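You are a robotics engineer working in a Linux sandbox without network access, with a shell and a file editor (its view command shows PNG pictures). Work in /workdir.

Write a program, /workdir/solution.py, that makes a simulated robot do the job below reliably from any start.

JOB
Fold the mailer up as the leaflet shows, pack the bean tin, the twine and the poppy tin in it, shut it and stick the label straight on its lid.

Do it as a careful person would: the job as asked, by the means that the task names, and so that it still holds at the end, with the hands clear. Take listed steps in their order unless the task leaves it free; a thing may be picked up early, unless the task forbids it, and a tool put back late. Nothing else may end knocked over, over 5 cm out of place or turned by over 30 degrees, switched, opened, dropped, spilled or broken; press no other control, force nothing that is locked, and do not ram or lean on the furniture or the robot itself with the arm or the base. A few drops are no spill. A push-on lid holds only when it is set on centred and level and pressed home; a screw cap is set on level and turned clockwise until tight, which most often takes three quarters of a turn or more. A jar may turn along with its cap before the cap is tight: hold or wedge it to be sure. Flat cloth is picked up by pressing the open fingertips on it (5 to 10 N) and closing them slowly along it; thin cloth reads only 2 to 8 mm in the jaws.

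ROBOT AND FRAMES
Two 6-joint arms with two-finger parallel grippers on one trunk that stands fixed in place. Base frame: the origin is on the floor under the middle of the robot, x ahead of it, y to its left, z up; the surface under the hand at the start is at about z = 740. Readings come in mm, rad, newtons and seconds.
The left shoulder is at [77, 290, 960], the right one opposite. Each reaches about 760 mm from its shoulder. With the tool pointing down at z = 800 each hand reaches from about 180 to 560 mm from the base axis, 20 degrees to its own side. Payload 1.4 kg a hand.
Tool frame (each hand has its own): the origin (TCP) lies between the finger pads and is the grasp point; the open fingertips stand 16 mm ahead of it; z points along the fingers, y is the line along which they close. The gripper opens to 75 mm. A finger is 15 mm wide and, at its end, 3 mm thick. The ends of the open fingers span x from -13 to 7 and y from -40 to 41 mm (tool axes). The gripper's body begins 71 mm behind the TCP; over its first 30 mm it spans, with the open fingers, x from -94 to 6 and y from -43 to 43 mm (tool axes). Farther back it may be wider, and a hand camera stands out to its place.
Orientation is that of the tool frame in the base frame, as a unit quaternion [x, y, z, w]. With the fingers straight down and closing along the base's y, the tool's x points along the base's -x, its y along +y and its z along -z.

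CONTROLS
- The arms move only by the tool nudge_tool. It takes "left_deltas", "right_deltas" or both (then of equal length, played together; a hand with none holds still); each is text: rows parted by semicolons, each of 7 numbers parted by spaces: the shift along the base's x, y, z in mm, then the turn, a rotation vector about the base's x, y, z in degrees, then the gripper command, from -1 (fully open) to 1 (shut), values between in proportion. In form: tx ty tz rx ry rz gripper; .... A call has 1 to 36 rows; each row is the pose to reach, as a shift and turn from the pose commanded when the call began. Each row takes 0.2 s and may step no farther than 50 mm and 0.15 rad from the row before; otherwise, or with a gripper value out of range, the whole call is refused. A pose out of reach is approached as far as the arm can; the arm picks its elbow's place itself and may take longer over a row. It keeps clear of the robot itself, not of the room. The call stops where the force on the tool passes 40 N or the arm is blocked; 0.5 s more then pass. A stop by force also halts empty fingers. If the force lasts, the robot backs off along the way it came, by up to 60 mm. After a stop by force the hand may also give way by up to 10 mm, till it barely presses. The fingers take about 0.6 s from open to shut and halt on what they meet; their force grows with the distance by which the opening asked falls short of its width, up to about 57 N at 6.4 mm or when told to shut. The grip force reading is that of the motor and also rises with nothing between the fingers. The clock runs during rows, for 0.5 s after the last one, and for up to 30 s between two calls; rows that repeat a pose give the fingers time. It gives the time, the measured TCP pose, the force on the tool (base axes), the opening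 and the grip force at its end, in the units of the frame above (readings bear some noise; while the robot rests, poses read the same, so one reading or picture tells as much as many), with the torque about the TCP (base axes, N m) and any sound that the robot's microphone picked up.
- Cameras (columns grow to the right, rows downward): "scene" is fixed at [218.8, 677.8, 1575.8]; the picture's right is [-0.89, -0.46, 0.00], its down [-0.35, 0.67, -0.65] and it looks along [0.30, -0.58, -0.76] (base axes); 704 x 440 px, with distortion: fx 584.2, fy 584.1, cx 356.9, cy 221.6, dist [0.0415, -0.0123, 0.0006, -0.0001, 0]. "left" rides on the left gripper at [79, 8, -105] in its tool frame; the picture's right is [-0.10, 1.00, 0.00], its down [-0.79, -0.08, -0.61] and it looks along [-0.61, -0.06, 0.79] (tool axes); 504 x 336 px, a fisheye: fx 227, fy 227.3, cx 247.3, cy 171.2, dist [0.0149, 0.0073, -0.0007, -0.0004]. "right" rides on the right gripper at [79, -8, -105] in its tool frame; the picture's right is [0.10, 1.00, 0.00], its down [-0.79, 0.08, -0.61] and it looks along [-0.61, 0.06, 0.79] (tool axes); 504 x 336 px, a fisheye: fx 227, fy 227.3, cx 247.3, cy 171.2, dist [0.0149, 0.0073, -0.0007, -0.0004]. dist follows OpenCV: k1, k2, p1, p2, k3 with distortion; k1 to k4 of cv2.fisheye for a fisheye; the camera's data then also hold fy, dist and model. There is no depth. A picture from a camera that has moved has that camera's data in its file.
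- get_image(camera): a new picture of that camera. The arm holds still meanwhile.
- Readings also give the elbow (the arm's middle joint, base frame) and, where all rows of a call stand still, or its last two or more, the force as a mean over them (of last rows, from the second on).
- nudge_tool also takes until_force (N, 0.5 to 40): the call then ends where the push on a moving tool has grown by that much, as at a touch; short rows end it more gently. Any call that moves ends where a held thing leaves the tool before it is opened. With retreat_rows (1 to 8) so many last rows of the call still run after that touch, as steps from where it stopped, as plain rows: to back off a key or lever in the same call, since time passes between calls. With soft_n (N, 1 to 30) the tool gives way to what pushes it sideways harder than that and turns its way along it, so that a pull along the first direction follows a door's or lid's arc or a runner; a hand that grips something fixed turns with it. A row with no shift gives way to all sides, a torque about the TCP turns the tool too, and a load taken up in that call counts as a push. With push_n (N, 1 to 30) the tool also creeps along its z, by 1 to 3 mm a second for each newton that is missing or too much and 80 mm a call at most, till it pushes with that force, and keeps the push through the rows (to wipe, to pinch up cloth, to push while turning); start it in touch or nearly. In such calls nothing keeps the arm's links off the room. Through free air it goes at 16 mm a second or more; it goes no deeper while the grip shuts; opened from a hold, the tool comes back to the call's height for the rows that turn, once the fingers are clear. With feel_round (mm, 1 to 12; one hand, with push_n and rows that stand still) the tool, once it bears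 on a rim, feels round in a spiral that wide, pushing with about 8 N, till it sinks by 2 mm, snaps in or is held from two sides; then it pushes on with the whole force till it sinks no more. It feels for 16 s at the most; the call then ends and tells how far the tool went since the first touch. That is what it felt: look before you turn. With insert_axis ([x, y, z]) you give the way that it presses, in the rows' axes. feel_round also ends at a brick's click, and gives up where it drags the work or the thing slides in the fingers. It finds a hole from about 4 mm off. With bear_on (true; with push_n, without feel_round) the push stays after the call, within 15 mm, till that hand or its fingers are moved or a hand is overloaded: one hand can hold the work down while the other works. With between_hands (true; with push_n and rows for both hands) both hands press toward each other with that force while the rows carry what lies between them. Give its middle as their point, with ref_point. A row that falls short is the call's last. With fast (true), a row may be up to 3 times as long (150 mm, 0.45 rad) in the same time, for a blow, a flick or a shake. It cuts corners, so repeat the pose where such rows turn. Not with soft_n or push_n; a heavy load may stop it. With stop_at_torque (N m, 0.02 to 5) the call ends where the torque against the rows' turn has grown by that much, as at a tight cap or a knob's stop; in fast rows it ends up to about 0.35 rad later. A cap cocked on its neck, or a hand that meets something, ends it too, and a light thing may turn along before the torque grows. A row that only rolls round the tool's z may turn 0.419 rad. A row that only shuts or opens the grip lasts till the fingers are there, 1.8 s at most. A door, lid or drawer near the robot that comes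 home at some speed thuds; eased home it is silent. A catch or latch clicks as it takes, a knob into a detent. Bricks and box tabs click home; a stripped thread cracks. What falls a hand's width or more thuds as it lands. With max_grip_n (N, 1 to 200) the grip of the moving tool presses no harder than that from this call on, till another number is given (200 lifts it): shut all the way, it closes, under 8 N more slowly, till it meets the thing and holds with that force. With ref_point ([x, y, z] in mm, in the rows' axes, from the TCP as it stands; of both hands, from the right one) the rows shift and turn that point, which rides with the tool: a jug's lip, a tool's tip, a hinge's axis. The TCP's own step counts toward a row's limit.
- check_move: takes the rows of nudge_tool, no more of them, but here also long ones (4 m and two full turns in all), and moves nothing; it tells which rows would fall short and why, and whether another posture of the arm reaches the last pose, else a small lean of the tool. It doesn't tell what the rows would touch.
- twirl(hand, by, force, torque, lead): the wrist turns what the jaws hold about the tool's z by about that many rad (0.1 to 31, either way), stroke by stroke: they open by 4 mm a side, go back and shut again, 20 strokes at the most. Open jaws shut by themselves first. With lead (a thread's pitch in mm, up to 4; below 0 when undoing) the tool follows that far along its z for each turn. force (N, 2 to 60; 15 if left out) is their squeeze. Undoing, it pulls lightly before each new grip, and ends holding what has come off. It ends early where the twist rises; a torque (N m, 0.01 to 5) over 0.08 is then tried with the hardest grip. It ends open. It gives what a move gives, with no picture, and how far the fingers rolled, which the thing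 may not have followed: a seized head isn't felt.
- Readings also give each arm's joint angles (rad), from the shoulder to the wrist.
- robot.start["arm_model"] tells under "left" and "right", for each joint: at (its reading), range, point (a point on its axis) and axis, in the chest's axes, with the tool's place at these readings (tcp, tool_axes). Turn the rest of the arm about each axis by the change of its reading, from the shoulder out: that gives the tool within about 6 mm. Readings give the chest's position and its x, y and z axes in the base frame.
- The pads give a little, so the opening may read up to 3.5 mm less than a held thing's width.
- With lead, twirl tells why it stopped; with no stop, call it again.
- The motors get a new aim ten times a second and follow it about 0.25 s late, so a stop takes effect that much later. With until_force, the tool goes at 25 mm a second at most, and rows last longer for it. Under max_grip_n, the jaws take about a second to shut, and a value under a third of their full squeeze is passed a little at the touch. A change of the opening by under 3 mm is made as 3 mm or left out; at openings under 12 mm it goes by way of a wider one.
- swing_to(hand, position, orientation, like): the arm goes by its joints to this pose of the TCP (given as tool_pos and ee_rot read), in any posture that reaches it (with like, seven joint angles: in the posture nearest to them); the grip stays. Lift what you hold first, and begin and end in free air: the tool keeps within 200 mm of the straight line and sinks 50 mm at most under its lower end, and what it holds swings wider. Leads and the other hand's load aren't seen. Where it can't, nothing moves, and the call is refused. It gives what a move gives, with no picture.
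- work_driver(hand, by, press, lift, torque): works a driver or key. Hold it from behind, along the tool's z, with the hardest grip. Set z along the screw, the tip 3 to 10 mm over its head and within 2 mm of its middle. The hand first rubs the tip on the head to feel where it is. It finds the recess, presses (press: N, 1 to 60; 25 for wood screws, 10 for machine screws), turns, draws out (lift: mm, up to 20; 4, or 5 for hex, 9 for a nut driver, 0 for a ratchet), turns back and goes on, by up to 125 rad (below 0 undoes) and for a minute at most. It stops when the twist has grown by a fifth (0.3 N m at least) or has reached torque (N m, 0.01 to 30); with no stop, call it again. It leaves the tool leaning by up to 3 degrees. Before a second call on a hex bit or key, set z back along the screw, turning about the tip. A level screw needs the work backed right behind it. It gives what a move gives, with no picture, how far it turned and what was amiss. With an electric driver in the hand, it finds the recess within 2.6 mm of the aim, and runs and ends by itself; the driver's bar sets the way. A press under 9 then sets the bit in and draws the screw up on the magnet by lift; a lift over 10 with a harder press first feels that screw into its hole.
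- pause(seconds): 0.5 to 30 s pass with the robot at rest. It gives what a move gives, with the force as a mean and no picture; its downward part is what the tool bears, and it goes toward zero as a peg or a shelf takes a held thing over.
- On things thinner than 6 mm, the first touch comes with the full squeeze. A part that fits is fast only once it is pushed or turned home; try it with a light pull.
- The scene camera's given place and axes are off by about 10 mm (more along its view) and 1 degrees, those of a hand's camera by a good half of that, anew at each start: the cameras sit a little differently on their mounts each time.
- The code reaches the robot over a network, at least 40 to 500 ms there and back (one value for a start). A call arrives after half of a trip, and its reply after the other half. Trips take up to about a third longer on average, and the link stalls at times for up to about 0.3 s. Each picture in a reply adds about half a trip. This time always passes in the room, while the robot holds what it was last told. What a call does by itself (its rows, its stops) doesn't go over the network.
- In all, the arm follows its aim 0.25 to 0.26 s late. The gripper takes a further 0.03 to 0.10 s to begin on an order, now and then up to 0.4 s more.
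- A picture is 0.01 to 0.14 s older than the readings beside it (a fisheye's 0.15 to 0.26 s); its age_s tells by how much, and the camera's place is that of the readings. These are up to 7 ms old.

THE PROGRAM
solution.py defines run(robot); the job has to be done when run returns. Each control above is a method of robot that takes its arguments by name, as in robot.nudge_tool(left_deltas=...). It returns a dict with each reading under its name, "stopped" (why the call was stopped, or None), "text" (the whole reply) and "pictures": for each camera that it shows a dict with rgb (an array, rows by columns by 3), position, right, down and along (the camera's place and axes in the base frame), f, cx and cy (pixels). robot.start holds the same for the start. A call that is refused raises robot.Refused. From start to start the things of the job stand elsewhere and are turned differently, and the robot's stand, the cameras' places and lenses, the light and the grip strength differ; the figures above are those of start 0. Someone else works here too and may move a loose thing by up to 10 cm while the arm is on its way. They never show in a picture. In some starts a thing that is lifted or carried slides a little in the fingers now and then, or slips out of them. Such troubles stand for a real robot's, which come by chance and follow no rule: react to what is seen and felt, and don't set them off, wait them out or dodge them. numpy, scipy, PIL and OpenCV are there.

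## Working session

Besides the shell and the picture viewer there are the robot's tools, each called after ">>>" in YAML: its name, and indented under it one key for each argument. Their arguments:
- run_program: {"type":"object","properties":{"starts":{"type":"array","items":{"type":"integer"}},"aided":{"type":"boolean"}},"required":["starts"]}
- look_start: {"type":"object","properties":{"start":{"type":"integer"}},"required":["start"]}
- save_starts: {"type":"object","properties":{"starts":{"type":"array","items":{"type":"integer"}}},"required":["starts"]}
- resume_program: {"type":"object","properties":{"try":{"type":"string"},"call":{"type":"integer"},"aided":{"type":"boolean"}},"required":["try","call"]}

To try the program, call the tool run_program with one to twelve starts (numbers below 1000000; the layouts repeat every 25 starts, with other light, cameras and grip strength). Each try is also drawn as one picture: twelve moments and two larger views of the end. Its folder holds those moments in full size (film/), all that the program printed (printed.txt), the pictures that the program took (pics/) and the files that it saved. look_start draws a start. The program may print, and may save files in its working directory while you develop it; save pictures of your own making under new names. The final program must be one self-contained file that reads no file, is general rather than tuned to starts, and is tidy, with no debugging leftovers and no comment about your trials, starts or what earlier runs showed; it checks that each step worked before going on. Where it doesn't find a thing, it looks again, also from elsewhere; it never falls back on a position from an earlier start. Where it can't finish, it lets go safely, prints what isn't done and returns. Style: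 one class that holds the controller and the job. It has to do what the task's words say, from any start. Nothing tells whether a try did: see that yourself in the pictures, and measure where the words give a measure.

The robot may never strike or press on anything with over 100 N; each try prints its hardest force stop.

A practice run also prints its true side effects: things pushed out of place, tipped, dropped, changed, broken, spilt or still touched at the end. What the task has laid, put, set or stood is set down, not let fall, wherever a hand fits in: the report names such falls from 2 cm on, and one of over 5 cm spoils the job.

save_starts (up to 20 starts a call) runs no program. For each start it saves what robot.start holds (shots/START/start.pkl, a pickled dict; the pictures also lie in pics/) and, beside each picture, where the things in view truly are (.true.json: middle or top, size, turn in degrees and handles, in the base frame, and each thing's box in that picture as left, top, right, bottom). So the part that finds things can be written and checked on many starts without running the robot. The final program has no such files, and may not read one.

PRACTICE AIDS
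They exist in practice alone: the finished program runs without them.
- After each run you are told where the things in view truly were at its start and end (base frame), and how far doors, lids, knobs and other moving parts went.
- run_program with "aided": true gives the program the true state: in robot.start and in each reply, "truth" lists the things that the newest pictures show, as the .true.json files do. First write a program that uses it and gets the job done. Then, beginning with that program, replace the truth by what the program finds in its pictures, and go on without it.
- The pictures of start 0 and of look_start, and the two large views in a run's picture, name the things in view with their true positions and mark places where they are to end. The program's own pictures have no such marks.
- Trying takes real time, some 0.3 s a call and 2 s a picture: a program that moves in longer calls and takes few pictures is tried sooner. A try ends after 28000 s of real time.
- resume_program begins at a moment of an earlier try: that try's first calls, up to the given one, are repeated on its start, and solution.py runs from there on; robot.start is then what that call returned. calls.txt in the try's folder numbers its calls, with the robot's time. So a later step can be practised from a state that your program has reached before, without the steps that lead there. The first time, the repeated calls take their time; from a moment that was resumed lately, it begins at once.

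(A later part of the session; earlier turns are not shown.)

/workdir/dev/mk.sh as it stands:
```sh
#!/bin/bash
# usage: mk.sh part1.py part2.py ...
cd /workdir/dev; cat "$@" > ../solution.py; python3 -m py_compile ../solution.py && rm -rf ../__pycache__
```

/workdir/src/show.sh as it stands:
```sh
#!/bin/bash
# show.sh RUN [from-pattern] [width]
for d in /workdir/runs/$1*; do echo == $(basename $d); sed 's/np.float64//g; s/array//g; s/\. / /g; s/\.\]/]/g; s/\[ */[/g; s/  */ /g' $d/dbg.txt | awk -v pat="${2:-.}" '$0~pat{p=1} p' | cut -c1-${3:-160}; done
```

```bash
cd /workdir; cat src/mk.sh; src/show.sh 087_start8 calibrated 170 | grep -v spot | head -230
```

```text
#!/bin/bash
# mk.sh            -> final program
# mk.sh 'go(robot,...)' -> dev program
cd /workdir/src; cat p1_math.py p2_vision.py p3a_tables.py p3_control.py p4_see.py p5_goods.py p6_fold.py $(ls p7*.py p8*.py 2>/dev/null) p9_end.py > job.py
if [ -z "$1" ]; then cp job.py ../solution.py; else (cat job.py hooks.py; [ -n "$2" ] && cat "$2"; echo "def run(robot): $1") > ../solution.py; fi
python3 -m py_compile ../solution.py && rm -rf ../__pycache__
== 087_start8
calibrated {'left': '0.6', 'right': '0.4', 'scene': '0.0'} [358.5 65.5 4.7] ([355.0, 63.0, 741.0], 4.0)
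 left lag [6.6 25.8 18.6 19 18.8 16.9] bias [-2.4 -2.3 -0 -3 1.7 0 ] foot [0.4 1.4 -3.4] cam [2.7 -2.8 -5.3]
 right lag [3.9 26.7 17.7 18.1 18.4 19.9] bias [0.2 -1.7 -2.7 0.1 -0.2 0.8] foot [-0.6 -2.2 -0 ] cam [9.3 2.3 -4.2]
namespace(near=(216.0), right=(-396.0), far=(734.0))
63 park l [-59 372 246] err [-1 2 3] op 75 x=359 y=65
87 set_aside r [175 353 57] err [3 -8 -2] op 68 
92 LOOK r 515 0.90 | off: | 
99 rise r [108 136 99] err [2 -2 0] op 0 x=371 y=13 yaw=2
103 LOOK r 521 0.91 | off: | 
calibrated {'left': '0.8', 'right': '0.8', 'scene': '0.0'} [371.7 12.5 1.4] ([367.0, 10.0, 742.0], 1.0)
 left lag [6.6 25.6 14.8 17.4 18.8 16.7] bias [-0.4 -3.7 3.2 -2.2 0.8 1 ] foot [0.8 2.4 -3.1] cam [2.3 -2.8 -3.3]
 right lag [3.9 26.9 16.9 15.2 19.6 21.2] bias [-0.4 -2 -2.2 -2.8 -0.8 1 ] foot [-1 -3 0.3] cam [9.2 2.3 -3.8]
namespace(near=(220.0), right=(-396.0), far=(738.0))
MARK prepare call 168 real 263
172 LOOK r 646 0.97 | off: | 
191 look r [-16 176 173] err [-1 1 3] op 75 x=402 y=19
194 LOOK r 651 0.97 front=-0 | off: | 
211 look r [-14 174 172] err [1 -1 2] op 74 front=14 x=419 y=23
214 LOOK r 642 0.96 front=15 | off: | 
230 look r [-15 177 171] err [0 2 1] op 75 Rinner=23 x=421 y=47
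233 LOOK r 622 0.94 Rinner=23 | off: | 
250 look l [-17 177 169] err [-2 2 -1] op 75 y=49
253 LOOK l 641 0.95 Linner=1 | off: | 
269 look l [-17 177 169] err [-2 2 -1] op 75 x=419 y=51
272 LOOK l 641 0.95 Linner=3 | off: Linner+3 | 
288 look l [-16 178 170] err [-1 3 -0] op 75 y=53
291 LOOK l 642 0.95 Linner=4 | off: Linner+4 | 
307 look l [-15 177 170] err [-0 2 -0] op 75 x=417
310 LOOK l 642 0.95 Linner=4 | off: Linner+4 | 
326 look l [-16 179 170] err [-1 4 -0] op 75 x=415 y=58
329 LOOK l 635 0.95 Linner=5 | off: Linner+5 | 
345 look l [-16 177 170] err [-1 2 -0] op 75 y=62
348 LOOK l 632 0.95 Linner=6 | off: Linner+6 | 
 >> 351 ['stopped in row 6 (left hand): the force on the tool passed its limit at 40 N (the readings are from after the stop); the commanded pose is now the measured one'
364 look l [-20 176 163] err [-5 1 -7] op 75 x=410 y=66
367 LOOK l 629 0.94 Linner=7 | off: Ltop-7 Linner+7 | 
383 look l [-20 177 163] err [-5 2 -7] op 74 x=408
386 LOOK l 628 0.94 Linner=8 | off: Ltop-8 Linner+8 | 
SETBACK RuntimeError: the left inner crease is not broken ['carry_out', 'break_creases', 'break_crease', 'until']
387 withdraw l [-17 174 164] err [-5 0 -6] op 74 
389 withdraw r [-26 226 241] err [-5 2 6] op 75 
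391 take_stock l [-34 206 229] err [-4 1 -6] op 74 
395 LOOK r 639 0.93 front=15 back=-1 | off: Linner+8 Ltop-8 | 
399 LOOK r 608 0.93 | off: Linner+8 Ltop-8 | 
 >> 403 ['stopped in row 6 (left hand): the force on the tool passed its limit at 45 N (the readings are from after the stop); the commanded pose is now the measured one'
 >> 404 ['stopped in row 18 (left hand): the force on the tool passed its limit at 41 N (the readings are from after the stop); the commanded pose is now the measured one
417 look l [-22 176 159] err [-7 1 -11] op 75 x=410
420 LOOK l 622 0.94 Linner=13 | off: Ltop-12 Linner+13 | 
421 break_creases l [-34 205 229] err [-4 0 -6] op 75 
433 look r [-24 176 168] err [-9 1 -2] op 75 x=391 y=73 yaw=-4 tilt=3
436 LOOK r 606 0.95 back=2 base=3 | off: Linner+12 Ltop-12 | 
450 look r [-16 174 174] err [-1 -1 4] op 75 x=363 yaw=-10
453 LOOK r 614 0.95 back=2 base=4 | off: Linner+13 Ltop-11 | 
 >> 463 ['stopped in row 12 (right hand): the held thing left the tool; the commanded pose is now the measured one']
467 look r [-18 175 171] err [-3 -0 1] op 75 x=353 y=76 yaw=-12 tilt=7
470 LOOK r 578 0.93 back=5 base=8 | off: Linner+12 Ltop-11 | 
485 look r [-14 175 172] err [1 -0 2] op 75 back=21 x=335 y=78 yaw=-14 tilt=0
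488 LOOK r 568 0.92 back=18 base=0 | off: Linner+13 Ltop-11 back-3 | 
489 drag r [-43 40 87] err [-3 -0 -6] op 0 
494 rise r [33 111 99] err [5 -4 0] op 0 x=370 y=15 yaw=-4
498 LOOK r 601 0.94 | off: Linner+12 Ltop-12 | 
506 rise r [-21 172 101] err [8 -5 3] op 0 back=23 x=374 y=6 yaw=-1
510 LOOK r 602 0.94 | off: Linner+12 Ltop-12 | 
MARK break_creases call 510 real 878
517 LOOK r 430 0.84 back=22 | off: Ltop-11 | 
519 fold_front_wall r [-109 24 66] err [-1 3 -9] op 75 
520 fold_front_wall r [-101 23 6] err [-10 1 -4] op 75 front=12
522 fold_front_wall r [-16 16 45] err [-10 -3 -7] op 42 front=124
523 fold_front_wall r [-83 13 119] err [3 -7 5] op 60 front=70
528 LOOK r 414 0.85 front=70 | off: Ltop-10 | 
529 rise l [35 20 143] err [4 -0 -6] op 0 x=381 tilt=24
MARK raise_front_wall call 529 real 920
532 hold_down l [-14 202 7] err [-8 4 4] op 52 x=375 tilt=0
533 bear_down l [-15 203 5] err [-9 5 2] op 52 F [-1 -2 27] 
537 LOOK r 516 0.86 back=22 | off: | 
540 fold_back_wall r [-43 62 188] err [-3 0 -2] op 0 lid=7 back=117
541 fold_back_wall r [29 55 28] err [25 -7 18] op 0 F [2 4 22] back=146 Rbe=-20 lid=2 Lbe=-20
542 fold_back_wall r [27 55 26] err [23 -7 16] op 0 F [2 3 22] back=149 Rbe=-28 Lbe=-28
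543 fold_back_wall r [124 173 261] err [4 3 1] op 0 Lbe=-12 back=85
547 LOOK r 425 0.79 back=85 lid=-2 | off: | 
MARK raise_back_wall call 549 real 977
550 hold_front_wall r [-71 193 164] err [-1 3 -6] op 50 Rbe=-12
551 hold_front_wall r [-87 58 109] err [-4 3 -6] op 50 
552 hold_front_wall r [-61 54 45] err [0 -1 -3] op 2 front=91 back=80 x=371
557 LOOK l 537 0.83 front=94 | off: | 
558 carry r [-50 56 45] err [-8 -3 -0] op 2 x=381 y=3
559 bear_down r [-67 51 44] err [-7 -2 -1] op 2 F [-6 1 16] front=93
563 LOOK l 425 0.72 | off: front+4 Rtop-8 x-1 | 
568 fold_ear l [-38 101 17] err [-0 38 -6] op 0 Lfe=92 x=383 y=-10 yaw=1
569 fold_ear l [-25 197 174] err [5 -3 4] op 0 
573 LOOK l 441 0.80 Lfe=85 front=96 | off: front+4 Rtop-8 Lfe-7 | 
575 fold_ear l [99 196 50] err [-1 1 -9] op 0 
578 fold_ear l [57 65 28] err [0 4 -2] op 0 Lbe=158 back=67
579 fold_ear l [-22 197 176] err [8 -3 6] op 0 Lbe=88
583 LOOK l 474 0.81 Lbe=99 back=66 | off: front+4 Rtop-8 Lfe-7 Lbe+11 y+2 | 
584 release_front_wall r [-55 51 40] err [-2 6 -4] op 55 front=72 Lfe=54 x=385
585 rise r [-48 44 125] err [6 -1 1] op 55 front=70 back=70 Rbe=-9
589 LOOK r 588 0.92 front=70 | off: Lfe+28 Linner+8 Lbe+11 Ltop-10 x-2 y+2 | 
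592 hold_front_wall l [-62 55 47] err [-0 0 -1] op 2 front=90 lid=0 x=382
597 LOOK r 537 0.91 front=91 | off: Lfe+27 Lbe+8 Ltop-10 Linner+7 y+2 | 
602 fold_ear r [-35 65 27] err [6 2 2] op 0 Rfe=156
603 fold_ear r [-23 196 176] err [7 -4 6] op 0 Rfe=90
607 LOOK r 492 0.82 Rfe=83 front=90 | off: Lfe+27 Lbe+9 Ltop-10 Rfe-7 Linner+8 y+1 | 
612 fold_ear r [57 62 24] err [-3 1 -6] op 0 Rbe=157 back=59
613 fold_ear r [-22 196 175] err [8 -4 5] op 0 
614 look r [-30 207 236] err [-0 2 1] op 0 Rbe=88
617 LOOK r 466 0.82 Rbe=92 back=59 | off: Lfe+28 Lbe+9 Ltop-9 Rfe-8 Linner+8 Rbe+4 x-1 y+2 | 
MARK fold_ears call 617 real 1284
619 raise_strip r [-19 264 53] err [-7 2 -7] op 0 
621 raise_strip r [-14 51 123] err [-2 -2 -3] op 0 Rinner=42 Rtop=9 Router=90 Rbe=90
622 raise_strip r [-11 235 82] err [1 5 -8] op 0 Rinner=24 Rtop=1 Router=43
623 look r [-31 207 238] err [-1 2 3] op 0 Rbe=88
626 LOOK r 487 0.78 Router=41 Rinner=23 back=59 | off: Lfe+28 Lbe+8 Ltop-10 Rfe-9 Linner+8 x-2 y+2 | 
628 reach_behind_lid r [212 61 142] err [-7 -1 -7] op 0 
629 nudge r [45 65 215] err [9 3 1] op 0 front=92 tuck=-2 lid=6 back=92 x=380 yaw=-1
630 nudge r [183 153 211] err [3 3 3] op 0 back=86 lid=1
634 LOOK r 461 0.80 back=84 lid=2 | off: Lfe+28 Lbe+10 Ltop-10 Rfe-9 Linner+8 x-2 | 
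 >> 637 ['the left forearm leant on something, up to 4 N']
637 nudge r [48 63 214] err [12 1 0] op 0 lid=6 back=92 x=378
638 nudge r [186 150 210] err [5 0 2] op 0 back=86 lid=1
642 LOOK r 433 0.73 back=84 lid=2 | off: Lfe+27 Lbe+12 Ltop-9 Rfe-10 Linner+9 x-2 y+2 | 
644 roll_strip r [-17 230 82] err [-5 0 -8] op 0 
647 roll_strip r [-13 90 25] err [-1 -5 -3] op 26 Rinner=65 Router=89 Rtop=97 Rbe=90 x=380
648 seat_strip r [-13 90 26] err [-1 -5 -6] op 23 Rinner=67
649 seat_strip r [-15 98 28] err [-3 2 -6] op 15 Rinner=102 Rtop=72 y=-16
650 seat_strip r [-14 95 33] err [-2 -1 -1] op 30 front=90 back=84
651 seat_strip r [-17 100 24] err [-5 5 -8] op 14 
652 seat_strip r [-18 105 26] err [-6 9 -8] op 14 Rinner=115 Rtop=60 y=-22
653 seat_strip r [-25 110 3] err [-13 15 -25] op 10 F [-1 5 9] Rinner=108 Rtop=72
654 seat_strip r [-24 110 3] err [-12 15 -25] op 9 F [-1 6 9] 
655 seat_strip r [-24 110 3] err [-12 15 -25] op 9 F [1 4 10] 
656 seat_strip r [-20 98 10] err [-8 2 -18] op 30 Rinner=105 Rtop=74
657 seat_strip r [-18 107 25] err [-6 11 -7] op 9 Rinner=103 Rtop=77
 >> 658 ['heard: click, click']
658 seat_strip r [-19 109 24] err [-7 13 -4] op 9 F [-2 7 24] Rinner=101 Rtop=80
659 seat_strip r [-19 101 21] err [-7 5 -7] op 30 back=88
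MARK roll_right_wall call 661 real 1513
662 release_front_wall l [-61 48 45] err [-4 -6 -2] op 55 
663 rise l [-58 48 126] err [-1 -7 2] op 55 tuck=0
667 LOOK l 644 0.79 front=90 | off: Lfe+26 Linner+8 x-2 Ltop-10 | 
669 hold_front_wall r [-67 51 109] err [-6 -4 -6] op 50 
670 hold_front_wall r [-67 52 44] err [-5 -3 -4] op 8 x=376
671 bear_down r [-67 53 43] err [-1 1 -1] op 2 F [2 1 20] x=373
675 LOOK l 432 0.85 front=90 | off: Lfe+25 Lbe+9 y+2 | 
676 carry r [-43 91 43] err [-3 -1 -1] op 2 x=387 y=-56 yaw=1
681 LOOK l 470 0.87 | off: Lfe+24 Lbe+7 x-1 y+3 | 
683 raise_strip l [-17 264 55] err [-5 2 -5] op 0 
686 raise_strip l [-15 234 82] err [-3 4 -8] op 0 
690 LOOK l 391 0.84 Louter=-1 Linner=12 back=89 | off: Lfe+23 Lbe+8 x-1 y+3 | 
695 raise_strip l [-14 234 83] err [-2 4 -7] op 0 
699 LOOK l 413 0.87 Louter=1 Linner=8 back=89 | off: Lfe+22 Lbe+8 | 
702 raise_strip l [-16 251 -0] err [-4 11 -3] op 0 
708 LOOK l 391 0.85 Louter=0 Linner=9 back=89 | off: Lfe+21 Lbe+8 x-2 y+3 | 
SETBACK RuntimeError: the left strip does not rise ['carry_out', 'roll_left_wall', 'roll_wall', 'until', 'act', 'until']
717 LOOK r 697 0.82 front=90 back=89 | off: Lfe+17 Linner+8 Lbe+9 Ltop-10 | 
720 hold_front_wall r [-66 53 42] err [-4 -2 -6] op 2 x=382
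725 LOOK l 434 0.85 front=90 | off: Lfe+16 Lbe+7 y+2 | 
727 raise_strip l [-17 263 54] err [-5 1 -6] op 0 
730 raise_strip l [-13 233 82] err [-1 3 -8] op 0 
734 LOOK l 384 0.84 Louter=-1 Linner=12 back=89 | off: Lfe+15 Lbe+8 y+3 | 
736 raise_strip l [-18 262 54] err [-6 -0 -6] op 0 
737 raise_strip l [-13 250 0] err [-1 10 -3] op 0 
739 raise_strip l [-13 234 83] err [-1 4 -7] op 0 
743 LOOK l 402 0.86 Louter=0 Linner=10 back=89 | off: Lfe+14 Lbe+8 y+3 | 
745 raise_strip l [-19 264 58] err [-7 2 -2] op 0 
746 raise_strip l [-15 250 1] err [-3 10 -2] op 0 
748 raise_strip l [-14 233 84] err [-2 3 -6] op 0 
752 LOOK l 368 0.79 Louter=0 Linner=11 back=89 | off: Lfe+13 Lbe+8 y+3 | 
SETBACK RuntimeError: the left strip does not rise ['carry_out', 'roll_left_wall', 'roll_wall', 'until', 'act', 'until']
755 withdraw r [-66 57 34] err [-6 1 -8] op 40 
END 756 real 1846
```

```bash
cd /workdir; src/show.sh 087_start7 calibrated 150 | grep -v spot | grep -v ' look [lr] ' | sed -n 1,200p
```

```text
== 087_start7
calibrated {'left': '0.4', 'right': '0.4', 'scene': '0.0'} [422.4 -35.7 1.3] ([421.0, -37.0, 741.0], 1.0)
 left lag [5.5 28.6 21 20.4 18 18.7] bias [-0.3 -4.8 -0.1 -2.4 -1.1 0.7] foot [-1.4 0 -5.4] cam [-2.3 -3.5 5.4]
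 right lag [7.8 24.6 19.3 18.1 16.3 19.7] bias [-0.4 -0.8 -2.6 -0.1 -1.5 -1 ] foot [1.6 -1.1 1.4] cam [2.4 -2.3 -6.1]
namespace(near=(316.0), right=(-448.0), far=(826.0))
69 set_aside r [123 347 35] err [-6 -0 -6] op 52 
76 LOOK r 575 0.97 | off: | 
83 rise r [-24 -89 98] err [7 -1 -0] op 0 x=400 y=-11
87 LOOK r 561 0.96 | off: | 
calibrated {'left': '0.6', 'right': '0.7', 'scene': '0.0'} [400.8 -11.7 0.9] ([399.0, -12.0, 741.0], 1.0)
 left lag [5.2 28.6 18.7 17.2 19.1 17.5] bias [0 -4.6 -1.5 -2.2 -0 0.5] foot [-2.5 1.1 -2.9] cam [-3.1 -3.5 8.2]
 right lag [6.6 25.5 18 16.3 14.4 19.3] bias [-0.8 -2.9 -1.1 -1.4 0.2 -1.1] foot [2.8 -1.9 0.7] cam [2.2 -2.3 -6.3]
namespace(near=(316.0), right=(-448.0), far=(826.0))
MARK prepare call 152 real 216
156 LOOK r 606 0.97 | off: | 
 >> 160 ['stopped in row 5 (right hand): the force on the tool passed its limit at 40 N (the readings are from after the stop); the commanded pose is 
167 LOOK r 600 0.98 front=22 | off: | 
187 LOOK r 606 0.99 Rinner=21 | off: | 
203 LOOK l 612 0.99 Linner=21 | off: | 
220 LOOK r 602 0.97 back=2 base=3 | off: | 
 >> 230 ['stopped in row 16 (right hand): the held thing left the tool; the commanded pose is now the measured one']
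237 LOOK r 570 0.97 back=14 base=14 | off: x-2 y+2 | 
238 drag r [-44 5 88] err [-4 -5 -5] op 0 back=15
239 drag r [-44 8 3] err [-4 -2 -0] op 0 x=386 tilt=0
245 rise r [-31 45 97] err [7 -1 -2] op 0 x=388 y=-4 yaw=-5
249 LOOK r 378 0.65 | off: back+11 y+3 | 
255 rise r [-32 50 100] err [4 -3 2] op 0 x=392 y=-13
259 LOOK r 385 0.66 | off: back+9 y+2 | 
260 drag r [-43 133 87] err [-3 3 -6] op 0 
261 drag r [-47 133 3] err [-7 3 -0] op 0 
267 rise r [-13 122 99] err [6 -2 0] op 0 x=420 y=-1 yaw=-1
271 LOOK r 414 0.69 | off: back+6 x-2 y+2 | 
279 rise r [-72 -83 95] err [4 -3 -3] op 0 back=17 x=404 y=1 yaw=3
283 LOOK r 439 0.72 | off: front-6 back+4 x-2 y+2 | 
284 drag r [-50 -46 88] err [-10 4 -5] op 0 
288 rise r [-46 -60 97] err [6 -3 -1] op 0 x=399 y=3
292 LOOK r 435 0.72 | off: front-5 y+2 | 
297 rise r [-42 -56 97] err [6 -1 -2] op 0 x=395
301 LOOK r 459 0.73 | off: front-4 y+2 | 
MARK break_creases call 301 real 446
308 LOOK r 341 0.73 back=5 | off: back-12 front+3 Lfe-13 lid+6 | 
310 fold_front_wall r [-115 21 68] err [-6 0 -7] op 75 
311 fold_front_wall r [-92 18 7] err [-0 -3 -3] op 75 front=18
313 fold_front_wall r [-17 16 43] err [-11 -3 -8] op 43 front=127
314 fold_front_wall r [-82 17 117] err [4 -4 3] op 60 front=71
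319 LOOK r 390 0.82 front=76 | off: back-10 front+5 Lfe-12 lid+7 | 
320 rise l [34 17 147] err [3 -4 -2] op 0 x=398 tilt=17
MARK raise_front_wall call 320 real 491
323 hold_down l [-14 201 6] err [-8 3 3] op 52 Linner=6 Ltop=-5 x=395 y=5 tilt=0
324 bear_down l [-16 202 4] err [-10 4 1] op 52 F [-4 1 28] 
328 LOOK r 495 0.84 back=13 | off: Ltop+7 Lfe-9 front+3 back-5 | 
331 fold_back_wall r [-44 61 187] err [-4 -1 -2] op 0 lid=8 back=116
332 fold_back_wall r [8 60 36] err [4 -2 26] op 0 F [1 5 27] Rbe=-24 back=148 lid=2
333 fold_back_wall r [5 60 32] err [1 -2 22] op 0 F [1 4 24] Rbe=-39 back=152
334 fold_back_wall r [120 171 260] err [-0 1 -0] op 0 Lbe=-20 front=69 back=87
338 LOOK r 452 0.78 back=85 lid=-1 | off: front+3 | 
339 rise l [3 199 104] err [9 1 5] op 52 Linner=13 Ltop=-1
340 raise_back_wall l [-29 204 240] err [1 -1 5] op 52 Rbe=-20
MARK raise_back_wall call 340 real 546
343 hold_front_wall r [-62 54 47] err [-1 -1 -1] op 2 front=91 back=82
348 LOOK l 517 0.83 front=93 | off: Rtop-6 y+2 | 
349 carry r [-67 55 46] err [2 -2 -1] op 2 front=89 x=392 y=0 yaw=0
354 LOOK l 541 0.89 | off: Rtop-7 | 
359 fold_ear l [-38 64 28] err [3 0 2] op 0 Lfe=156
360 fold_ear l [-23 195 179] err [7 -5 9] op 0 Lfe=89
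364 LOOK l 493 0.90 Lfe=86 front=91 | off: Rtop-8 Lfe-3 y+3 | 
369 fold_ear l [54 65 25] err [-1 4 -5] op 0 Lbe=159 back=75
370 fold_ear l [-20 196 177] err [10 -4 7] op 0 
374 LOOK l 495 0.90 Lbe=92 back=75 | off: Rtop-6 y+4 | 
375 release_front_wall r [-61 56 46] err [1 -2 -1] op 55 front=71
380 LOOK r 552 0.91 front=73 | off: Lbe+6 y+2 | 
383 hold_front_wall l [-58 51 52] err [4 -4 4] op 3 front=90 y=-4
388 LOOK r 512 0.89 front=91 | off: Lbe+8 y+2 | 
393 fold_ear r [-36 66 24] err [4 3 -2] op 0 Rfe=156
394 fold_ear r [-28 198 170] err [2 -2 0] op 0 Rfe=90
398 LOOK r 493 0.89 Rfe=86 front=91 | off: Lbe+10 Rfe-4 | 
401 fold_ear r [103 120 1] err [-1 -0 -4] op 0 Rbe=-17
403 fold_ear r [58 61 25] err [-1 -0 -5] op 0 Rbe=160 back=63
404 fold_ear r [-23 196 175] err [7 -4 5] op 0 
408 LOOK r 478 0.90 Rbe=92 back=61 | off: Lbe+8 Rbe+3 | 
MARK fold_ears call 408 real 837
410 raise_strip r [-18 262 53] err [-6 -0 -7] op 0 
412 raise_strip r [-13 53 121] err [-1 -0 -5] op 0 Rinner=42 Rtop=10 Router=90 Rbe=91
413 raise_strip r [-11 235 80] err [1 5 -10] op 0 Rinner=23 Rtop=1 Router=44
417 LOOK r 510 0.84 Router=41 Rinner=24 back=60 | off: Lbe+7 y+2 | 
419 reach_behind_lid r [215 57 144] err [-4 -5 -5] op 0 
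 >> 420 ['the left forearm leant on something, up to 5 N']
420 nudge r [46 64 212] err [9 2 -2] op 0 tuck=-3 front=92 lid=6 back=92 x=389 y=-6 yaw=-2
421 nudge r [181 151 212] err [1 1 4] op 0 back=88 lid=2
425 LOOK r 442 0.82 back=86 lid=2 | off: Lbe+7 Rfe-6 | 
427 roll_strip r [-17 230 83] err [-5 -0 -7] op 0 
428 roll_strip r [-18 187 51] err [-6 -2 -5] op 10 Rbe=89
430 roll_strip r [-14 88 26] err [-2 -8 -2] op 26 Router=89 Rinner=64 Rtop=98 x=391
431 seat_strip r [-14 88 26] err [-2 -8 -6] op 24 Rinner=66
432 seat_strip r [-14 97 28] err [-2 1 -6] op 16 Rinner=99 Rtop=73 y=-11
433 seat_strip r [-13 96 33] err [-1 0 -1] op 30 front=90 back=86
434 seat_strip r [-19 97 23] err [-7 2 -9] op 15 
435 seat_strip r [-18 105 24] err [-6 9 -10] op 14 Rinner=113 Rtop=63 x=393 y=-19
436 seat_strip r [-25 110 4] err [-13 14 -24] op 9 F [-0 6 10] Rinner=101 Rtop=79
437 seat_strip r [-25 110 4] err [-13 14 -24] op 9 F [-1 7 10] 
438 seat_strip r [-25 110 4] err [-13 14 -24] op 9 F [1 4 9] 
439 seat_strip r [-23 105 7] err [-11 10 -21] op 30 
 >> 440 ['heard: click, click']
440 seat_strip r [-21 107 23] err [-9 11 -9] op 9 back=88
441 seat_strip r [-18 102 25] err [-6 6 -7] op 30 Rinner=99
MARK roll_right_wall call 443 real 1045
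445 rise l [-52 51 131] err [7 -6 7] op 55 tuck=0
449 LOOK l 639 0.89 front=90 | off: | 
452 hold_front_wall r [-63 56 42] err [-1 1 -6] op 2 x=390
457 LOOK l 418 0.86 front=90 | off: Lbe+8 y+2 | 
458 carry r [-58 98 41] err [-2 -2 -1] op 2 x=388 y=-57 yaw=1
463 LOOK l 438 0.89 | off: Lbe+7 y+3 | 
465 raise_strip l [-17 264 55] err [-5 2 -5] op 0 
467 raise_strip l [-12 49 127] err [-0 -4 1] op 0 Linner=43 Ltop=11 Louter=86
468 raise_strip l [-9 234 85] err [3 4 -5] op 0 Linner=21 Ltop=1 Louter=41
472 LOOK l 413 0.79 Louter=37 Linner=24 back=89 | off: Lfe-7 Linner+3 Lbe+7 | 
477 roll_strip l [-11 87 31] err [1 -8 3] op 26 Linner=61 Louter=89 Ltop=98 y=-59
478 seat_strip l [-11 89 31] err [1 -7 -1] op 22 Linner=65 x=390
479 seat_strip l [-13 93 33] err [-1 -3 -1] op 16 Linner=99 Ltop=74 y=-57
481 seat_strip l [-17 93 27] err [-5 -2 -5] op 14 
482 seat_strip l [-17 100 29] err [-5 4 -5] op 14 Linner=114 Ltop=61 y=-51
 >> 483 ['heard: click, click']
483 seat_strip l [-20 104 6] err [-8 9 -22] op 9 F [-0 4 11] Linner=100 Ltop=80 Lbe=90
484 seat_strip l [-18 102 9] err [-6 6 -19] op 30 
485 seat_strip l [-17 92 125] err [5 -3 5] op 30 
487 carry r [-56 22 41] err [4 -10 -1] op 2 x=394 y=-26
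493 LOOK r 684 0.81 front=90 | off: | 
MARK roll_left_wall call 493 real 1210
512 LOOK l 529 0.75 | off: y+3 | 
514 enter r [9 33 50] err [-3 1 -7] op 48 
528 LOOK l 647 0.87 | off: y+2 | 
530 enter r [-21 29 48] err [-3 1 -7] op 52 
531 put_in r [-27 28 3] err [-8 -0 -1] op 52 
544 LOOK l 632 0.87 | off: y+2 | 
545 enter r [-29 -44 110] err [-4 -2 -5] op 48 
548 put_in r [-54 -46 129] err [1 -4 -1] op 58 y=-21 yaw=-1
MARK pack call 549 real 1310
553 LOOK r 667 0.80 | off: x-2 | 
556 hold_front_wall l [-64 54 44] err [-3 -1 -4] op 2 x=389 yaw=1
561 LOOK r 434 0.83 front=90 | off: | 
562 fold_wing r [-3 255 153] err [-3 5 -7] op 75 
565 fold_wing r [56 55 124] err [-0 1 -5] op 50 Rwing=135 lid=-2
566 fold_wing r [60 51 122] err [1 1 -6] op 8 Rwing=172 lid=0
567 fold_wing r [-2 249 162] err [-2 -1 2] op 60 back=90
570 rise l [-58 52 129] err [4 -2 6] op 55 Rwing=92
574 LOOK l 737 0.88 front=90 Rwing=92 lid=0 | off: y+2 | 
577 hold_front_wall r [-62 56 42] err [-1 1 -6] op 2 x=387
582 LOOK l 395 0.82 front=90 | off: y+2 | 
583 fold_wing l [-4 253 155] err [-4 3 -5] op 75 
586 fold_wing l [56 56 126] err [-1 1 -2] op 50 Lwing=130 lid=-2
587 fold_wing l [61 52 126] err [3 2 -3] op 7 Lwing=172 lid=0
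590 release_front_wall r [-65 59 33] err [-5 3 -9] op 56 
591 rise r [-55 54 124] err [5 -1 1] op 56 Lwing=92
595 LOOK r 688 0.84 front=90 Lwing=92 lid=2 | off: lid+3 | 
MARK fold_wings call 595 real 1462
600 LOOK l 584 0.87 | off: y+2 | 
604 fold_tuck l [64 14 190] err [1 -1 -0] op 2 tuck=95 lid=2 yaw=-1 tilt=9
605 fold_tuck l [-17 60 257] err [3 -1 15] op 45 tuck=52 x=385 tilt=0
609 LOOK l 516 0.77 tuck=50 lid=7 | off: lid+6 y+2 | 
612 swing_lid_shut l [44 -14 219] err [0 0 1] op 64 tuck=64 lid=5
613 swing_lid_shut l [30 -14 196] err [1 -0 5] op 61 tuck=90 lid=9
614 swing_lid_shut l [29 -14 184] err [2 0 6] op 54 tuck=105
615 swing_lid_shut l [26 -15 175] err [0 -1 7] op 44 tuck=116
616 swing_lid_shut l [30 -18 158] err [1 -4 1] op 33 tuck=140
618 swing_lid_shut l [20 -11 159] err [1 3 -9] op 42 tuck=134 x=383 y=-18 tilt=2
619 swing_lid_shut l [-4 -9 147] err [7 5 4] op 42 tuck=132 lid=21 x=370 y=-15 tilt=0
620 swing_lid_shut l [-16 -10 135] err [3 4 5] op 42 lid=32
621 swing_lid_shut l [-22 -10 123] err [2 4 7] op 42 lid=41
622 swing_lid_shut l [-31 -14 99] err [-3 0 -6] op 42 lid=59
623 swing_lid_shut l [-34 -13 92] err [-2 1 -4] op 42 lid=65
624 swing_lid_shut l [-39 -15 96] err [5 -1 2] op 58 tuck=112 lid=62 y=-18
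625 swing_lid_shut l [-46 -16 99] err [11 -2 4] op 75 tuck=106
626 swing_lid_shut l [-50 -16 92] err [12 -2 5] op 75 tuck=104 lid=70
627 swing_lid_shut l [-53 -16 81] err [13 -2 4] op 75 lid=83 tuck=96
628 swing_lid_shut l [-54 -15 72] err [11 -1 -2] op 75 lid=91 tuck=88
629 swing_lid_shut l [-55 -14 70] err [11 -0 -3] op 75 F [2 -1 15] 
635 LOOK l 791 0.86 lid=88 tuck=90 | off: lid-4 y+2 | 
MARK shut call 635 real 1551
638 park l [-109 446 247] err [-1 2 3] op 75 lx=132 ly=393 lz=815 lyaw=15 fx=543 fy=381
642 LOOK r 785 0.85 | off: | 
646 peel_label l [97 428 79] err [5 1 3] op 0 lz=822
648 peel_label l [110 391 194] err [-0 1 6] op 0 lx=135 ly=357 lz=913 lyaw=9 ltilt=42 fx=538 fy=379
649 lay_label l [-12 40 159] err [-4 -4 -2] op 0 lx=5 ly=-2 lz=876 lyaw=-6 ltilt=40
653 LOOK r 655 0.73 | off: | 
654 lay_label l [-30 46 94] err [-1 2 -3] op 0 lx=-1 ly=3 lz=829 lyaw=1 ltilt=12
658 LOOK r 433 0.70 | off: | 
659 LABEL seen (([-2.9, 7.9]), (1.4)) true [(-1.1), (3.0), (1.1), 91.1] [368.9 -17.3 -0.8]
660 lay_label l [-25 36 95] err [-0 -1 -2] op 0 lx=2 ly=-8 ltilt=14
664 LOOK r 473 0.78 | off: | 
665 LABEL seen (([2 , -1.2]), (-0.1)) true [(3.2), (-7.9), (0.1), 91.0] [369.1 -16.9 -0.9]
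666 lay_label l [-28 40 80] err [-1 3 -1] op 0 lx=0 ly=-1 lz=821 ltilt=2
670 lay_label l [-23 35 90] err [1 -1 3] op 14 lz=824
671 lay_label l [-69 55 143] err [0 2 2] op 14 lz=814
MARK stick_label call 672 real 1660
677 LOOK r 766 0.88 | off: | 
680 tap r [26 -43 80] err [-1 1 -8] op 0 
682 tap r [-5 -44 81] err [-2 0 -7] op 0 
691 LOOK r 673 0.81 lid=86 | off: lid-5 | 
695 LOOK r 555 0.81 | off: | 
696 LABEL seen (([1.3, -3.1]), (0.7)) true [(0.0), (-2.0), (0.6), 91.2] [368 -15.4 -0.6]
```

```bash
cd /workdir; src/show.sh 087_start3 calibrated 130 | grep -v spot | grep -v ' look [lr] ' | grep -v -E 'swing_lid|fold_wing|lay_label|tap r|hold_front|raise_strip' | sed -n 1,150p
```

```text
== 087_start3
calibrated {'left': '0.8', 'right': '0.8', 'scene': '0.0'} [320.5 24.6 -35.8] ([322.0, 20.0, 741.0], -37.0)
 left lag [4.6 24.1 16.4 14.9 16.9 19.7] bias [-2.4 -1.2 -0.9 -2.1 -0.1 0.3] foot [0.1 0.1 -1.5] cam [-2.6 1.1 13.5]
 right lag [6 22.9 15.1 13.3 14.3 17.8] bias [-0.3 -1.6 1.1 -1.6 0.7 -0.2] foot [0.7 -0.3 -1.8] cam [-4.4 4.1 5.8]
namespace(near=(176.0), right=(-392.0), far=(678.0))
63 search r [180 237 219] err [-0 4 1] op 75 y=25
80 LOOK r 475 0.95 | off: | 
85 rise r [30 66 100] err [0 -5 1] op 0 x=336 y=-46 yaw=-28
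89 LOOK r 526 0.98 | off: | 
96 rise r [128 -148 95] err [-1 -3 -4] op 0 x=363 y=65 yaw=-19
100 LOOK r 554 0.97 | off: | 
105 rise r [-50 41 97] err [-1 -3 -2] op 0 x=338 y=5 yaw=-13
109 LOOK r 573 0.98 | off: | 
114 rise r [-68 -83 93] err [-0 -3 -6] op 0 x=328 y=-10 yaw=-8
118 LOOK r 565 0.97 | off: | 
126 rise r [159 171 97] err [4 -1 -2] op 0 x=366 y=3 yaw=1
130 LOOK r 544 0.98 | off: | 
136 rise r [26 40 98] err [3 -3 -0] op 0 x=357 y=0
140 LOOK r 553 0.98 | off: | 
calibrated {'left': '1.0', 'right': '1.0', 'scene': '0.1'} [356.9 0.6 0.5] ([358.0, -5.0, 742.0], 0.0)
 left lag [5 24.3 16.6 16.8 17.7 19.6] bias [0.2 -3.4 -0.7 -1.6 0.7 0.3] foot [0.9 0.3 -2.3] cam [-2.7 0.9 13.5]
 right lag [5.5 23.2 17 14.1 16.3 15.8] bias [-0.8 -0.6 -3.3 -0.9 -0.7 -2.5] foot [0.1 -0.5 -1 ] cam [-4.2 4.6 5.2]
namespace(near=(176.0), right=(-396.0), far=(686.0))
MARK prepare call 205 real 305
209 LOOK r 635 0.96 | off: | 
228 LOOK r 631 0.96 front=19 | off: | 
244 LOOK r 641 0.97 Rinner=21 | off: | 
262 LOOK l 648 0.97 Linner=24 | off: | 
 >> 273 ['stopped in row 16 (right hand): the held thing left the tool; the commanded pose is now the measured one']
280 LOOK r 651 0.97 back=14 base=14 | off: x-2 | 
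281 drag r [-41 11 88] err [-1 1 -5] op 0 back=15
282 drag r [-43 14 4] err [-3 4 1] op 0 x=353 tilt=0
287 rise r [-17 28 98] err [4 -3 -0] op 0 x=369 y=5 yaw=-1
295 LOOK r 437 0.64 | off: front-22 back+8 x+1 | 
MARK break_creases call 295 real 454
296 hold_down l [26 23 81] err [-6 3 -4] op 0 
302 LOOK r 380 0.84 back=14 | off: | 
304 fold_front_wall r [-109 26 67] err [-1 4 -8] op 75 
305 fold_front_wall r [-105 25 8] err [-14 4 -2] op 75 front=15
307 fold_front_wall r [-14 17 47] err [-8 -2 -4] op 42 front=126 x=371
308 fold_front_wall r [-80 15 116] err [6 -5 2] op 60 front=70
313 LOOK r 421 0.86 front=71 | off: x+1 y-1 | 
314 rise l [34 19 148] err [4 -3 -1] op 0 tilt=11
MARK raise_front_wall call 314 real 500
317 hold_down l [-12 200 7] err [-6 2 4] op 53 Linner=6 Ltop=-5 tilt=0
318 bear_down l [-14 202 4] err [-8 4 1] op 52 F [2 1 25] 
322 LOOK r 422 0.79 back=15 | off: Ltop+7 | 
325 fold_back_wall r [-43 61 186] err [-3 -1 -4] op 0 lid=8 back=117
326 fold_back_wall r [8 60 37] err [4 -2 27] op 0 F [0 5 27] Linner=4 Rbe=-26 back=149 lid=2 Lbe=-26
327 fold_back_wall r [6 60 32] err [2 -2 22] op 0 F [2 3 24] Rbe=-44 back=154
328 fold_back_wall r [121 169 257] err [1 -1 -3] op 0 Lbe=-24 front=65 back=88
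332 LOOK r 364 0.86 back=87 lid=-2 | off: Lbe+6 front+4 x-3 yaw-1 | 
333 rise l [5 197 99] err [9 -0 1] op 53 Linner=13 Ltop=-1 lid=0
334 raise_back_wall l [-29 205 237] err [1 0 2] op 53 Rbe=-24
MARK raise_back_wall call 334 real 559
338 bear_down r [-52 49 53] err [2 0 -1] op 3 F [-5 4 16] front=91
342 LOOK l 571 0.93 front=93 | off: y-2 | 
343 carry r [-52 59 54] err [-3 -3 -0] op 3 x=383 y=3
348 LOOK l 548 0.94 | off: Rbe+7 y-3 | 
353 fold_ear l [-37 66 27] err [3 2 2] op 0 Lfe=156 yaw=1
354 fold_ear l [-24 195 177] err [6 -5 7] op 0 Lfe=90
358 LOOK l 516 0.90 Lfe=83 front=95 | off: front+3 Lfe-7 | 
363 fold_ear l [55 63 27] err [1 2 -2] op 0 Lbe=163 back=77
364 fold_ear l [-23 199 176] err [7 -1 6] op 0 
368 LOOK l 455 0.84 Lbe=92 back=77 | off: front+3 Lfe-7 y+2 | 
369 release_front_wall r [-58 54 51] err [-1 -3 -3] op 55 front=71
374 LOOK r 680 0.93 front=71 | off: Lfe-8 | 
382 LOOK r 536 0.88 front=91 | off: Lfe-7 Lbe+7 y+3 | 
387 fold_ear r [-36 66 25] err [4 2 -1] op 0 Rfe=157 Rbe=-21 y=1
388 fold_ear r [-23 194 172] err [7 -6 2] op 0 Rfe=90
392 LOOK r 465 0.88 Rfe=86 front=92 | off: Lfe-6 Lbe+9 Rfe-5 | 
394 fold_ear r [104 191 48] err [-1 3 -7] op 0 
397 fold_ear r [58 64 25] err [-0 3 -5] op 0 Rbe=162 back=66
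398 fold_ear r [-20 196 176] err [10 -4 6] op 0 
402 LOOK r 455 0.80 Rbe=96 back=64 | off: Lfe-6 Lbe+11 Rbe+6 | 
MARK fold_ears call 402 real 867
411 LOOK r 511 0.81 Router=41 Rinner=22 back=64 | off: Lbe+12 Rfe-7 | 
413 reach_behind_lid r [212 61 144] err [-7 -1 -4] op 0 
414 nudge r [48 66 211] err [11 4 -3] op 0 front=92 tuck=-3 lid=6 back=92 x=381 yaw=-1
415 nudge r [186 149 212] err [5 -1 4] op 0 back=89 lid=1
419 LOOK r 471 0.87 back=87 lid=3 | off: Lbe+13 Rfe-7 y-1 | 
421 roll_strip r [-17 231 84] err [-5 1 -6] op 0 
424 roll_strip r [-14 87 27] err [-2 -8 -1] op 26 Rinner=64 Router=89 Rtop=98
425 seat_strip r [-14 86 28] err [-2 -9 -4] op 24 Rinner=66
426 seat_strip r [-14 92 29] err [-2 -4 -5] op 16 Rinner=99 Rtop=74
427 seat_strip r [-14 96 31] err [-2 -0 -3] op 30 front=90 y=-2
428 seat_strip r [-18 93 26] err [-6 -2 -6] op 16 
429 seat_strip r [-17 100 27] err [-5 4 -7] op 14 Rinner=114 Rtop=60 x=383 y=-9
 >> 430 ['heard: click, click']
430 seat_strip r [-25 105 6] err [-13 10 -22] op 9 F [-1 5 10] Rinner=100 Rtop=81
431 seat_strip r [-18 99 12] err [-6 4 -16] op 30 
432 seat_strip r [-14 93 121] err [8 -2 1] op 30 
MARK roll_right_wall call 433 real 1049
435 rise l [-55 49 127] err [3 -9 4] op 56 tuck=0
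439 LOOK l 721 0.84 front=90 | off: Lfe-6 | 
447 LOOK l 397 0.86 front=90 | off: Lfe-6 Lbe+11 y+1 | 
448 carry r [-51 122 41] err [-1 1 -1] op 2 x=387 y=-73 yaw=1
453 LOOK l 379 0.80 | off: Lfe-6 Lbe+11 y+3 | 
462 LOOK l 485 0.84 Louter=42 Linner=16 back=89 | off: Lfe-8 Linner-3 Lbe+11 y+3 | 
467 roll_strip l [-10 86 34] err [1 -9 6] op 26 Louter=89 Linner=60 Ltop=98
468 seat_strip l [-11 87 34] err [1 -8 2] op 21 Linner=66
469 seat_strip l [-12 89 36] err [0 -7 2] op 16 Linner=95 Ltop=76
471 seat_strip l [-12 88 31] err [0 -7 -1] op 18 Linner=86 Ltop=82
472 seat_strip l [-13 94 33] err [-1 -2 -1] op 15 Linner=107 Ltop=66 y=-69
473 seat_strip l [-12 90 36] err [-0 -6 2] op 30 Linner=86 Ltop=68
474 seat_strip l [-10 94 30] err [2 -1 -2] op 16 Linner=92 Ltop=78
475 seat_strip l [-12 95 32] err [0 -1 -2] op 15 Linner=112 Ltop=61
476 seat_strip l [-11 89 35] err [1 -7 1] op 30 Linner=89 Ltop=65 x=385
477 seat_strip l [-11 95 29] err [1 -0 -3] op 15 Linner=96 Ltop=75
478 seat_strip l [-12 96 31] err [-0 0 -3] op 15 Linner=116 Ltop=57 y=-66
 >> 479 ['heard: click, click']
479 seat_strip l [-22 101 3] err [-10 6 -25] op 9 F [2 -3 11] Linner=99 Ltop=81
480 seat_strip l [-22 106 5] err [-10 11 -23] op 30 
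483 carry r [-54 16 41] err [1 -5 -1] op 2 x=392 y=-31
489 LOOK r 710 0.79 front=90 | off: | 
MARK roll_left_wall call 489 real 1249
500 LOOK l 574 0.75 | off: | 
501 enter r [-29 33 109] err [-4 1 -6] op 48 
502 enter r [7 33 51] err [-5 1 -6] op 48 
504 put_in r [-16 61 138] err [2 -8 2] op 55 
516 LOOK l 669 0.85 | off: | 
532 LOOK l 672 0.86 | off: | 
535 put_in r [-14 -42 5] err [-5 -0 2] op 48 y=-29
536 put_in r [-55 -45 127] err [0 -3 -3] op 57 y=-26
MARK pack call 537 real 1346
541 LOOK r 772 0.84 | off: | 
549 LOOK r 454 0.84 front=90 | off: | 
558 rise l [-56 54 124] err [4 -1 1] op 55 Rwing=84
562 LOOK l 758 0.83 front=90 Rwing=84 lid=1 | off: | 
570 LOOK l 377 0.83 front=90 | off: y+3 | 
579 rise r [-56 48 124] err [4 -6 0] op 55 Lwing=93
583 LOOK r 768 0.86 front=90 Lwing=91 lid=2 | off: lid+3 | 
588 LOOK l 655 0.85 | off: | 
591 fold_tuck l [64 16 188] err [1 1 -1] op 3 tuck=94 lid=3 x=383 tilt=10
592 fold_tuck l [-21 60 250] err [2 -1 9] op 45 tuck=51 x=381 tilt=0
596 LOOK l 619 0.82 tuck=49 lid=5 | off: lid+3 | 
622 LOOK l 757 0.87 lid=87 tuck=87 | off: lid-4 | 
MARK shut call 622 real 1581
625 park l [-88 460 246] err [2 5 2] op 75 lx=110 ly=415 lz=815 lyaw=-37 fx=506 fy=364
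629 LOOK r 803 0.87 | off: | 
632 push l [9 126 146] err [5 -2 4] op 0 lid=89 Rinner=98 lx=-191 ly=384 lyaw=-7
637 LOOK r 788 0.89 | off: | tuck=91
641 peel_label l [-220 431 79] err [2 1 3] op 0 lz=822
643 peel_label l [-223 392 182] err [-2 2 -7] op 0 lx=-206 ly=350 lz=901 lyaw=-14 ltilt=43
648 LOOK r 477 0.70 | off: | 
653 LOOK r 253 0.60 | off: | x=457 y=-35 yaw=-28
654 LABEL seen (([-4.3, 3.9]), (-1.0)) true [(-5.3), (-0.6), (-2.4), 88.4] [457.2 -35.2 -28.2]
658 bear_down r [22 -4 77] err [-6 2 1] op 0 F [2 0 15] lid=91 tuck=88 lz=820
MARK stick_label call 661 real 1698
666 LOOK r 768 0.87 | off: lid-7 y-3 | 
```

```bash
cd /workdir; src/show.sh 087_start2 'MARK prepare' 130 | grep -v spot | grep -v ' look [lr] ' | grep -v -E 'swing_lid|fold_wing|lay_label|tap r|hold_front' | sed -n 1,100p
```

```text
== 087_start2
MARK prepare call 172 real 240
176 LOOK r 625 0.98 | off: x-1 | 
194 LOOK r 623 0.98 front=18 | off: y+2 | 
211 LOOK r 622 0.99 Rinner=20 | off: x+2 y+2 | 
228 LOOK l 633 0.98 Linner=18 | off: | 
245 LOOK r 611 0.99 back=5 base=6 | off: | 
262 LOOK r 540 0.91 back=19 base=0 | off: | 
270 rise r [7 118 104] err [7 -6 5] op 0 x=367 y=5 yaw=0
274 LOOK r 545 0.89 | off: x+2 | 
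MARK break_creases call 274 real 398
277 bear_down l [26 16 5] err [-6 -4 2] op 0 F [5 -1 20] 
281 LOOK r 365 0.82 back=22 | off: | 
283 fold_front_wall r [-112 28 70] err [-4 6 -5] op 75 
286 fold_front_wall r [-11 16 50] err [-5 -3 -2] op 43 front=127
287 fold_front_wall r [-81 15 119] err [5 -5 5] op 60 front=70
288 fold_front_wall r [-88 145 207] err [2 -5 7] op 60 
292 LOOK r 329 0.84 front=71 | off: x-2 y+2 | 
293 rise l [42 16 150] err [7 -1 1] op 0 back=23 x=373 tilt=23
MARK raise_front_wall call 293 real 442
296 hold_down l [-15 200 8] err [-9 2 5] op 52 Linner=6 Ltop=-5 x=367 tilt=0
297 bear_down l [-19 201 5] err [-13 3 2] op 51 F [1 1 31] 
301 LOOK r 470 0.83 back=22 | off: x+2 | 
304 fold_back_wall r [-42 62 190] err [-2 0 1] op 0 lid=7 back=116
305 fold_back_wall r [7 63 37] err [3 1 27] op 0 F [0 6 28] Linner=4 Rbe=-24 back=148 lid=2
306 fold_back_wall r [5 62 33] err [1 0 23] op 0 F [1 4 27] Rbe=-39 back=152
307 fold_back_wall r [124 173 259] err [4 3 -1] op 0 Lbe=-19 back=86
311 LOOK r 438 0.82 back=86 lid=-0 | off: x+2 | 
312 rise l [-0 202 103] err [10 1 4] op 52 Linner=13 Ltop=-2
MARK raise_back_wall call 313 real 499
321 LOOK l 552 0.86 front=94 | off: front+3 | 
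322 carry r [-43 66 53] err [-1 -3 -0] op 3 x=384 y=1
327 LOOK l 536 0.94 | off: | 
332 fold_ear l [-35 64 25] err [4 1 0] op 0 Lfe=158
333 fold_ear l [-19 194 179] err [11 -6 9] op 0 Lfe=90
337 LOOK l 479 0.86 Lfe=84 front=95 | off: front+4 Lfe-6 x-4 y+2 | 
342 fold_ear l [55 62 25] err [-0 1 -4] op 0 Lbe=157 front=92 back=75
343 fold_ear l [-21 197 177] err [9 -3 7] op 0 
347 LOOK l 413 0.78 Lbe=90 back=75 | off: Lfe-6 Lbe+4 y+3 | 
348 release_front_wall r [-56 60 52] err [-1 -2 -1] op 55 front=71
353 LOOK r 570 0.90 front=72 | off: y+3 | 
361 LOOK r 479 0.90 front=91 | off: Lbe+9 | 
366 fold_ear r [-34 66 28] err [6 3 2] op 0 Rfe=158
367 fold_ear r [-23 193 175] err [7 -7 5] op 0 Rfe=90
371 LOOK r 458 0.86 Rfe=84 front=94 | off: front+3 Lbe+10 Rfe-6 x-5 y+2 | 
374 fold_ear r [106 118 6] err [1 -2 2] op 0 Rbe=-14
376 fold_ear r [63 64 29] err [3 3 -0] op 0 Rbe=149 back=63
377 fold_ear r [-21 196 177] err [9 -4 7] op 0 
381 LOOK r 411 0.82 Rbe=88 back=63 | off: Lbe+12 Rfe-7 Rbe+5 | 
MARK fold_ears call 381 real 779
383 raise_strip r [-20 267 57] err [-8 5 -3] op 0 
384 raise_strip r [-10 239 7] err [2 -1 4] op 0 Rinner=23
385 raise_strip r [-11 51 126] err [1 -2 0] op 0 Rinner=43 Rtop=10 Router=88 Rbe=88
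386 raise_strip r [-8 237 83] err [4 7 -7] op 0 Rinner=24 Rtop=1 Router=41
390 LOOK r 513 0.85 Router=37 Rinner=22 back=60 | off: front+3 Lbe+13 Rfe-8 | 
 >> 393 ['the left forearm leant on something, up to 4 N']
393 nudge r [49 66 214] err [13 4 -0] op 0 front=92 tuck=-2 lid=6 back=92 x=380 y=-3 yaw=-2
394 nudge r [182 151 213] err [2 1 5] op 0 back=87 lid=2
398 LOOK r 418 0.81 back=85 lid=2 | off: front+3 Lbe+14 back-3 Rfe-9 | 
400 roll_strip r [-16 231 86] err [-4 1 -4] op 0 Router=39
401 roll_strip r [-15 188 54] err [-3 -1 -1] op 10 Rbe=82
403 roll_strip r [-11 85 31] err [1 -10 3] op 26 Rinner=85 Router=89 Rtop=76 Rbe=89 back=84
404 seat_strip r [-11 89 31] err [1 -6 -1] op 15 Rinner=98
405 seat_strip r [-15 99 31] err [-3 3 -3] op 14 Rinner=115 Rtop=59 x=383 y=-11 tilt=2
406 seat_strip r [-12 103 14] err [-0 7 -14] op 9 F [-0 6 13] Rinner=106 Rtop=74 tilt=0
407 seat_strip r [-12 103 14] err [-0 7 -14] op 9 F [1 4 12] 
408 seat_strip r [-12 103 14] err [-0 7 -14] op 9 F [1 5 13] 
409 seat_strip r [-19 101 13] err [-7 6 -15] op 30 
410 seat_strip r [-17 102 28] err [-5 7 -4] op 9 
411 seat_strip r [-13 103 22] err [-1 7 -6] op 10 F [-0 6 18] 
412 seat_strip r [-14 102 21] err [-2 7 -7] op 9 F [2 4 17] 
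413 seat_strip r [-14 102 21] err [-2 7 -7] op 9 F [1 2 16] 
414 seat_strip r [-14 99 20] err [-2 3 -8] op 30 
415 seat_strip r [-16 102 27] err [-4 6 -5] op 9 
416 seat_strip r [-12 103 20] err [0 7 -8] op 10 F [0 5 17] 
417 seat_strip r [-12 103 19] err [-0 7 -9] op 9 F [-1 5 16] 
418 seat_strip r [-12 103 19] err [-0 7 -9] op 9 F [-1 5 16] 
419 seat_strip r [-15 101 18] err [-3 6 -10] op 30 
420 seat_strip r [-17 102 27] err [-5 6 -5] op 9 
421 seat_strip r [-13 102 21] err [-1 7 -7] op 10 F [-0 4 16] 
422 seat_strip r [-13 102 20] err [-1 7 -8] op 9 F [-1 6 16] 
423 seat_strip r [-13 102 20] err [-1 7 -8] op 9 F [-1 4 16] 
424 seat_strip r [-14 99 19] err [-2 3 -9] op 30 
425 seat_strip r [-16 102 27] err [-4 6 -5] op 9 
426 seat_strip r [-12 102 23] err [-0 7 -5] op 10 F [-1 5 18] 
427 seat_strip r [-12 102 22] err [-0 7 -6] op 9 F [-2 6 18] 
428 seat_strip r [-12 102 22] err [-0 7 -6] op 9 F [-2 5 19] Rinner=104 Rtop=76
430 seat_strip r [-16 102 28] err [-4 6 -4] op 9 
431 seat_strip r [-12 102 23] err [-0 7 -5] op 10 F [-0 4 18] 
432 seat_strip r [-12 102 22] err [-0 7 -6] op 9 F [-1 7 18] 
433 seat_strip r [-12 102 22] err [-0 6 -6] op 9 F [-2 5 18] 
435 seat_strip r [-16 101 28] err [-4 6 -4] op 9 
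438 seat_strip r [-13 102 27] err [-1 7 -1] op 9 F [-2 6 21] Rinner=101 Rtop=79
439 seat_strip r [-18 100 25] err [-6 5 -3] op 30 
440 seat_strip r [-17 91 124] err [5 -4 4] op 30 
444 LOOK r 411 0.80 Router=98 Rinner=37 back=83 | off: Lbe+14 Rfe-8 Rinner-65 | 
446 reach_behind_lid r [215 58 146] err [-4 -4 -3] op 0 tuck=0
447 nudge r [47 65 216] err [10 3 2] op 0 lid=8 back=91 x=380
448 nudge r [185 151 212] err [5 1 4] op 0 lid=1
452 LOOK r 372 0.80 back=89 lid=2 | off: Lbe+15 Rinner-65 | 
```

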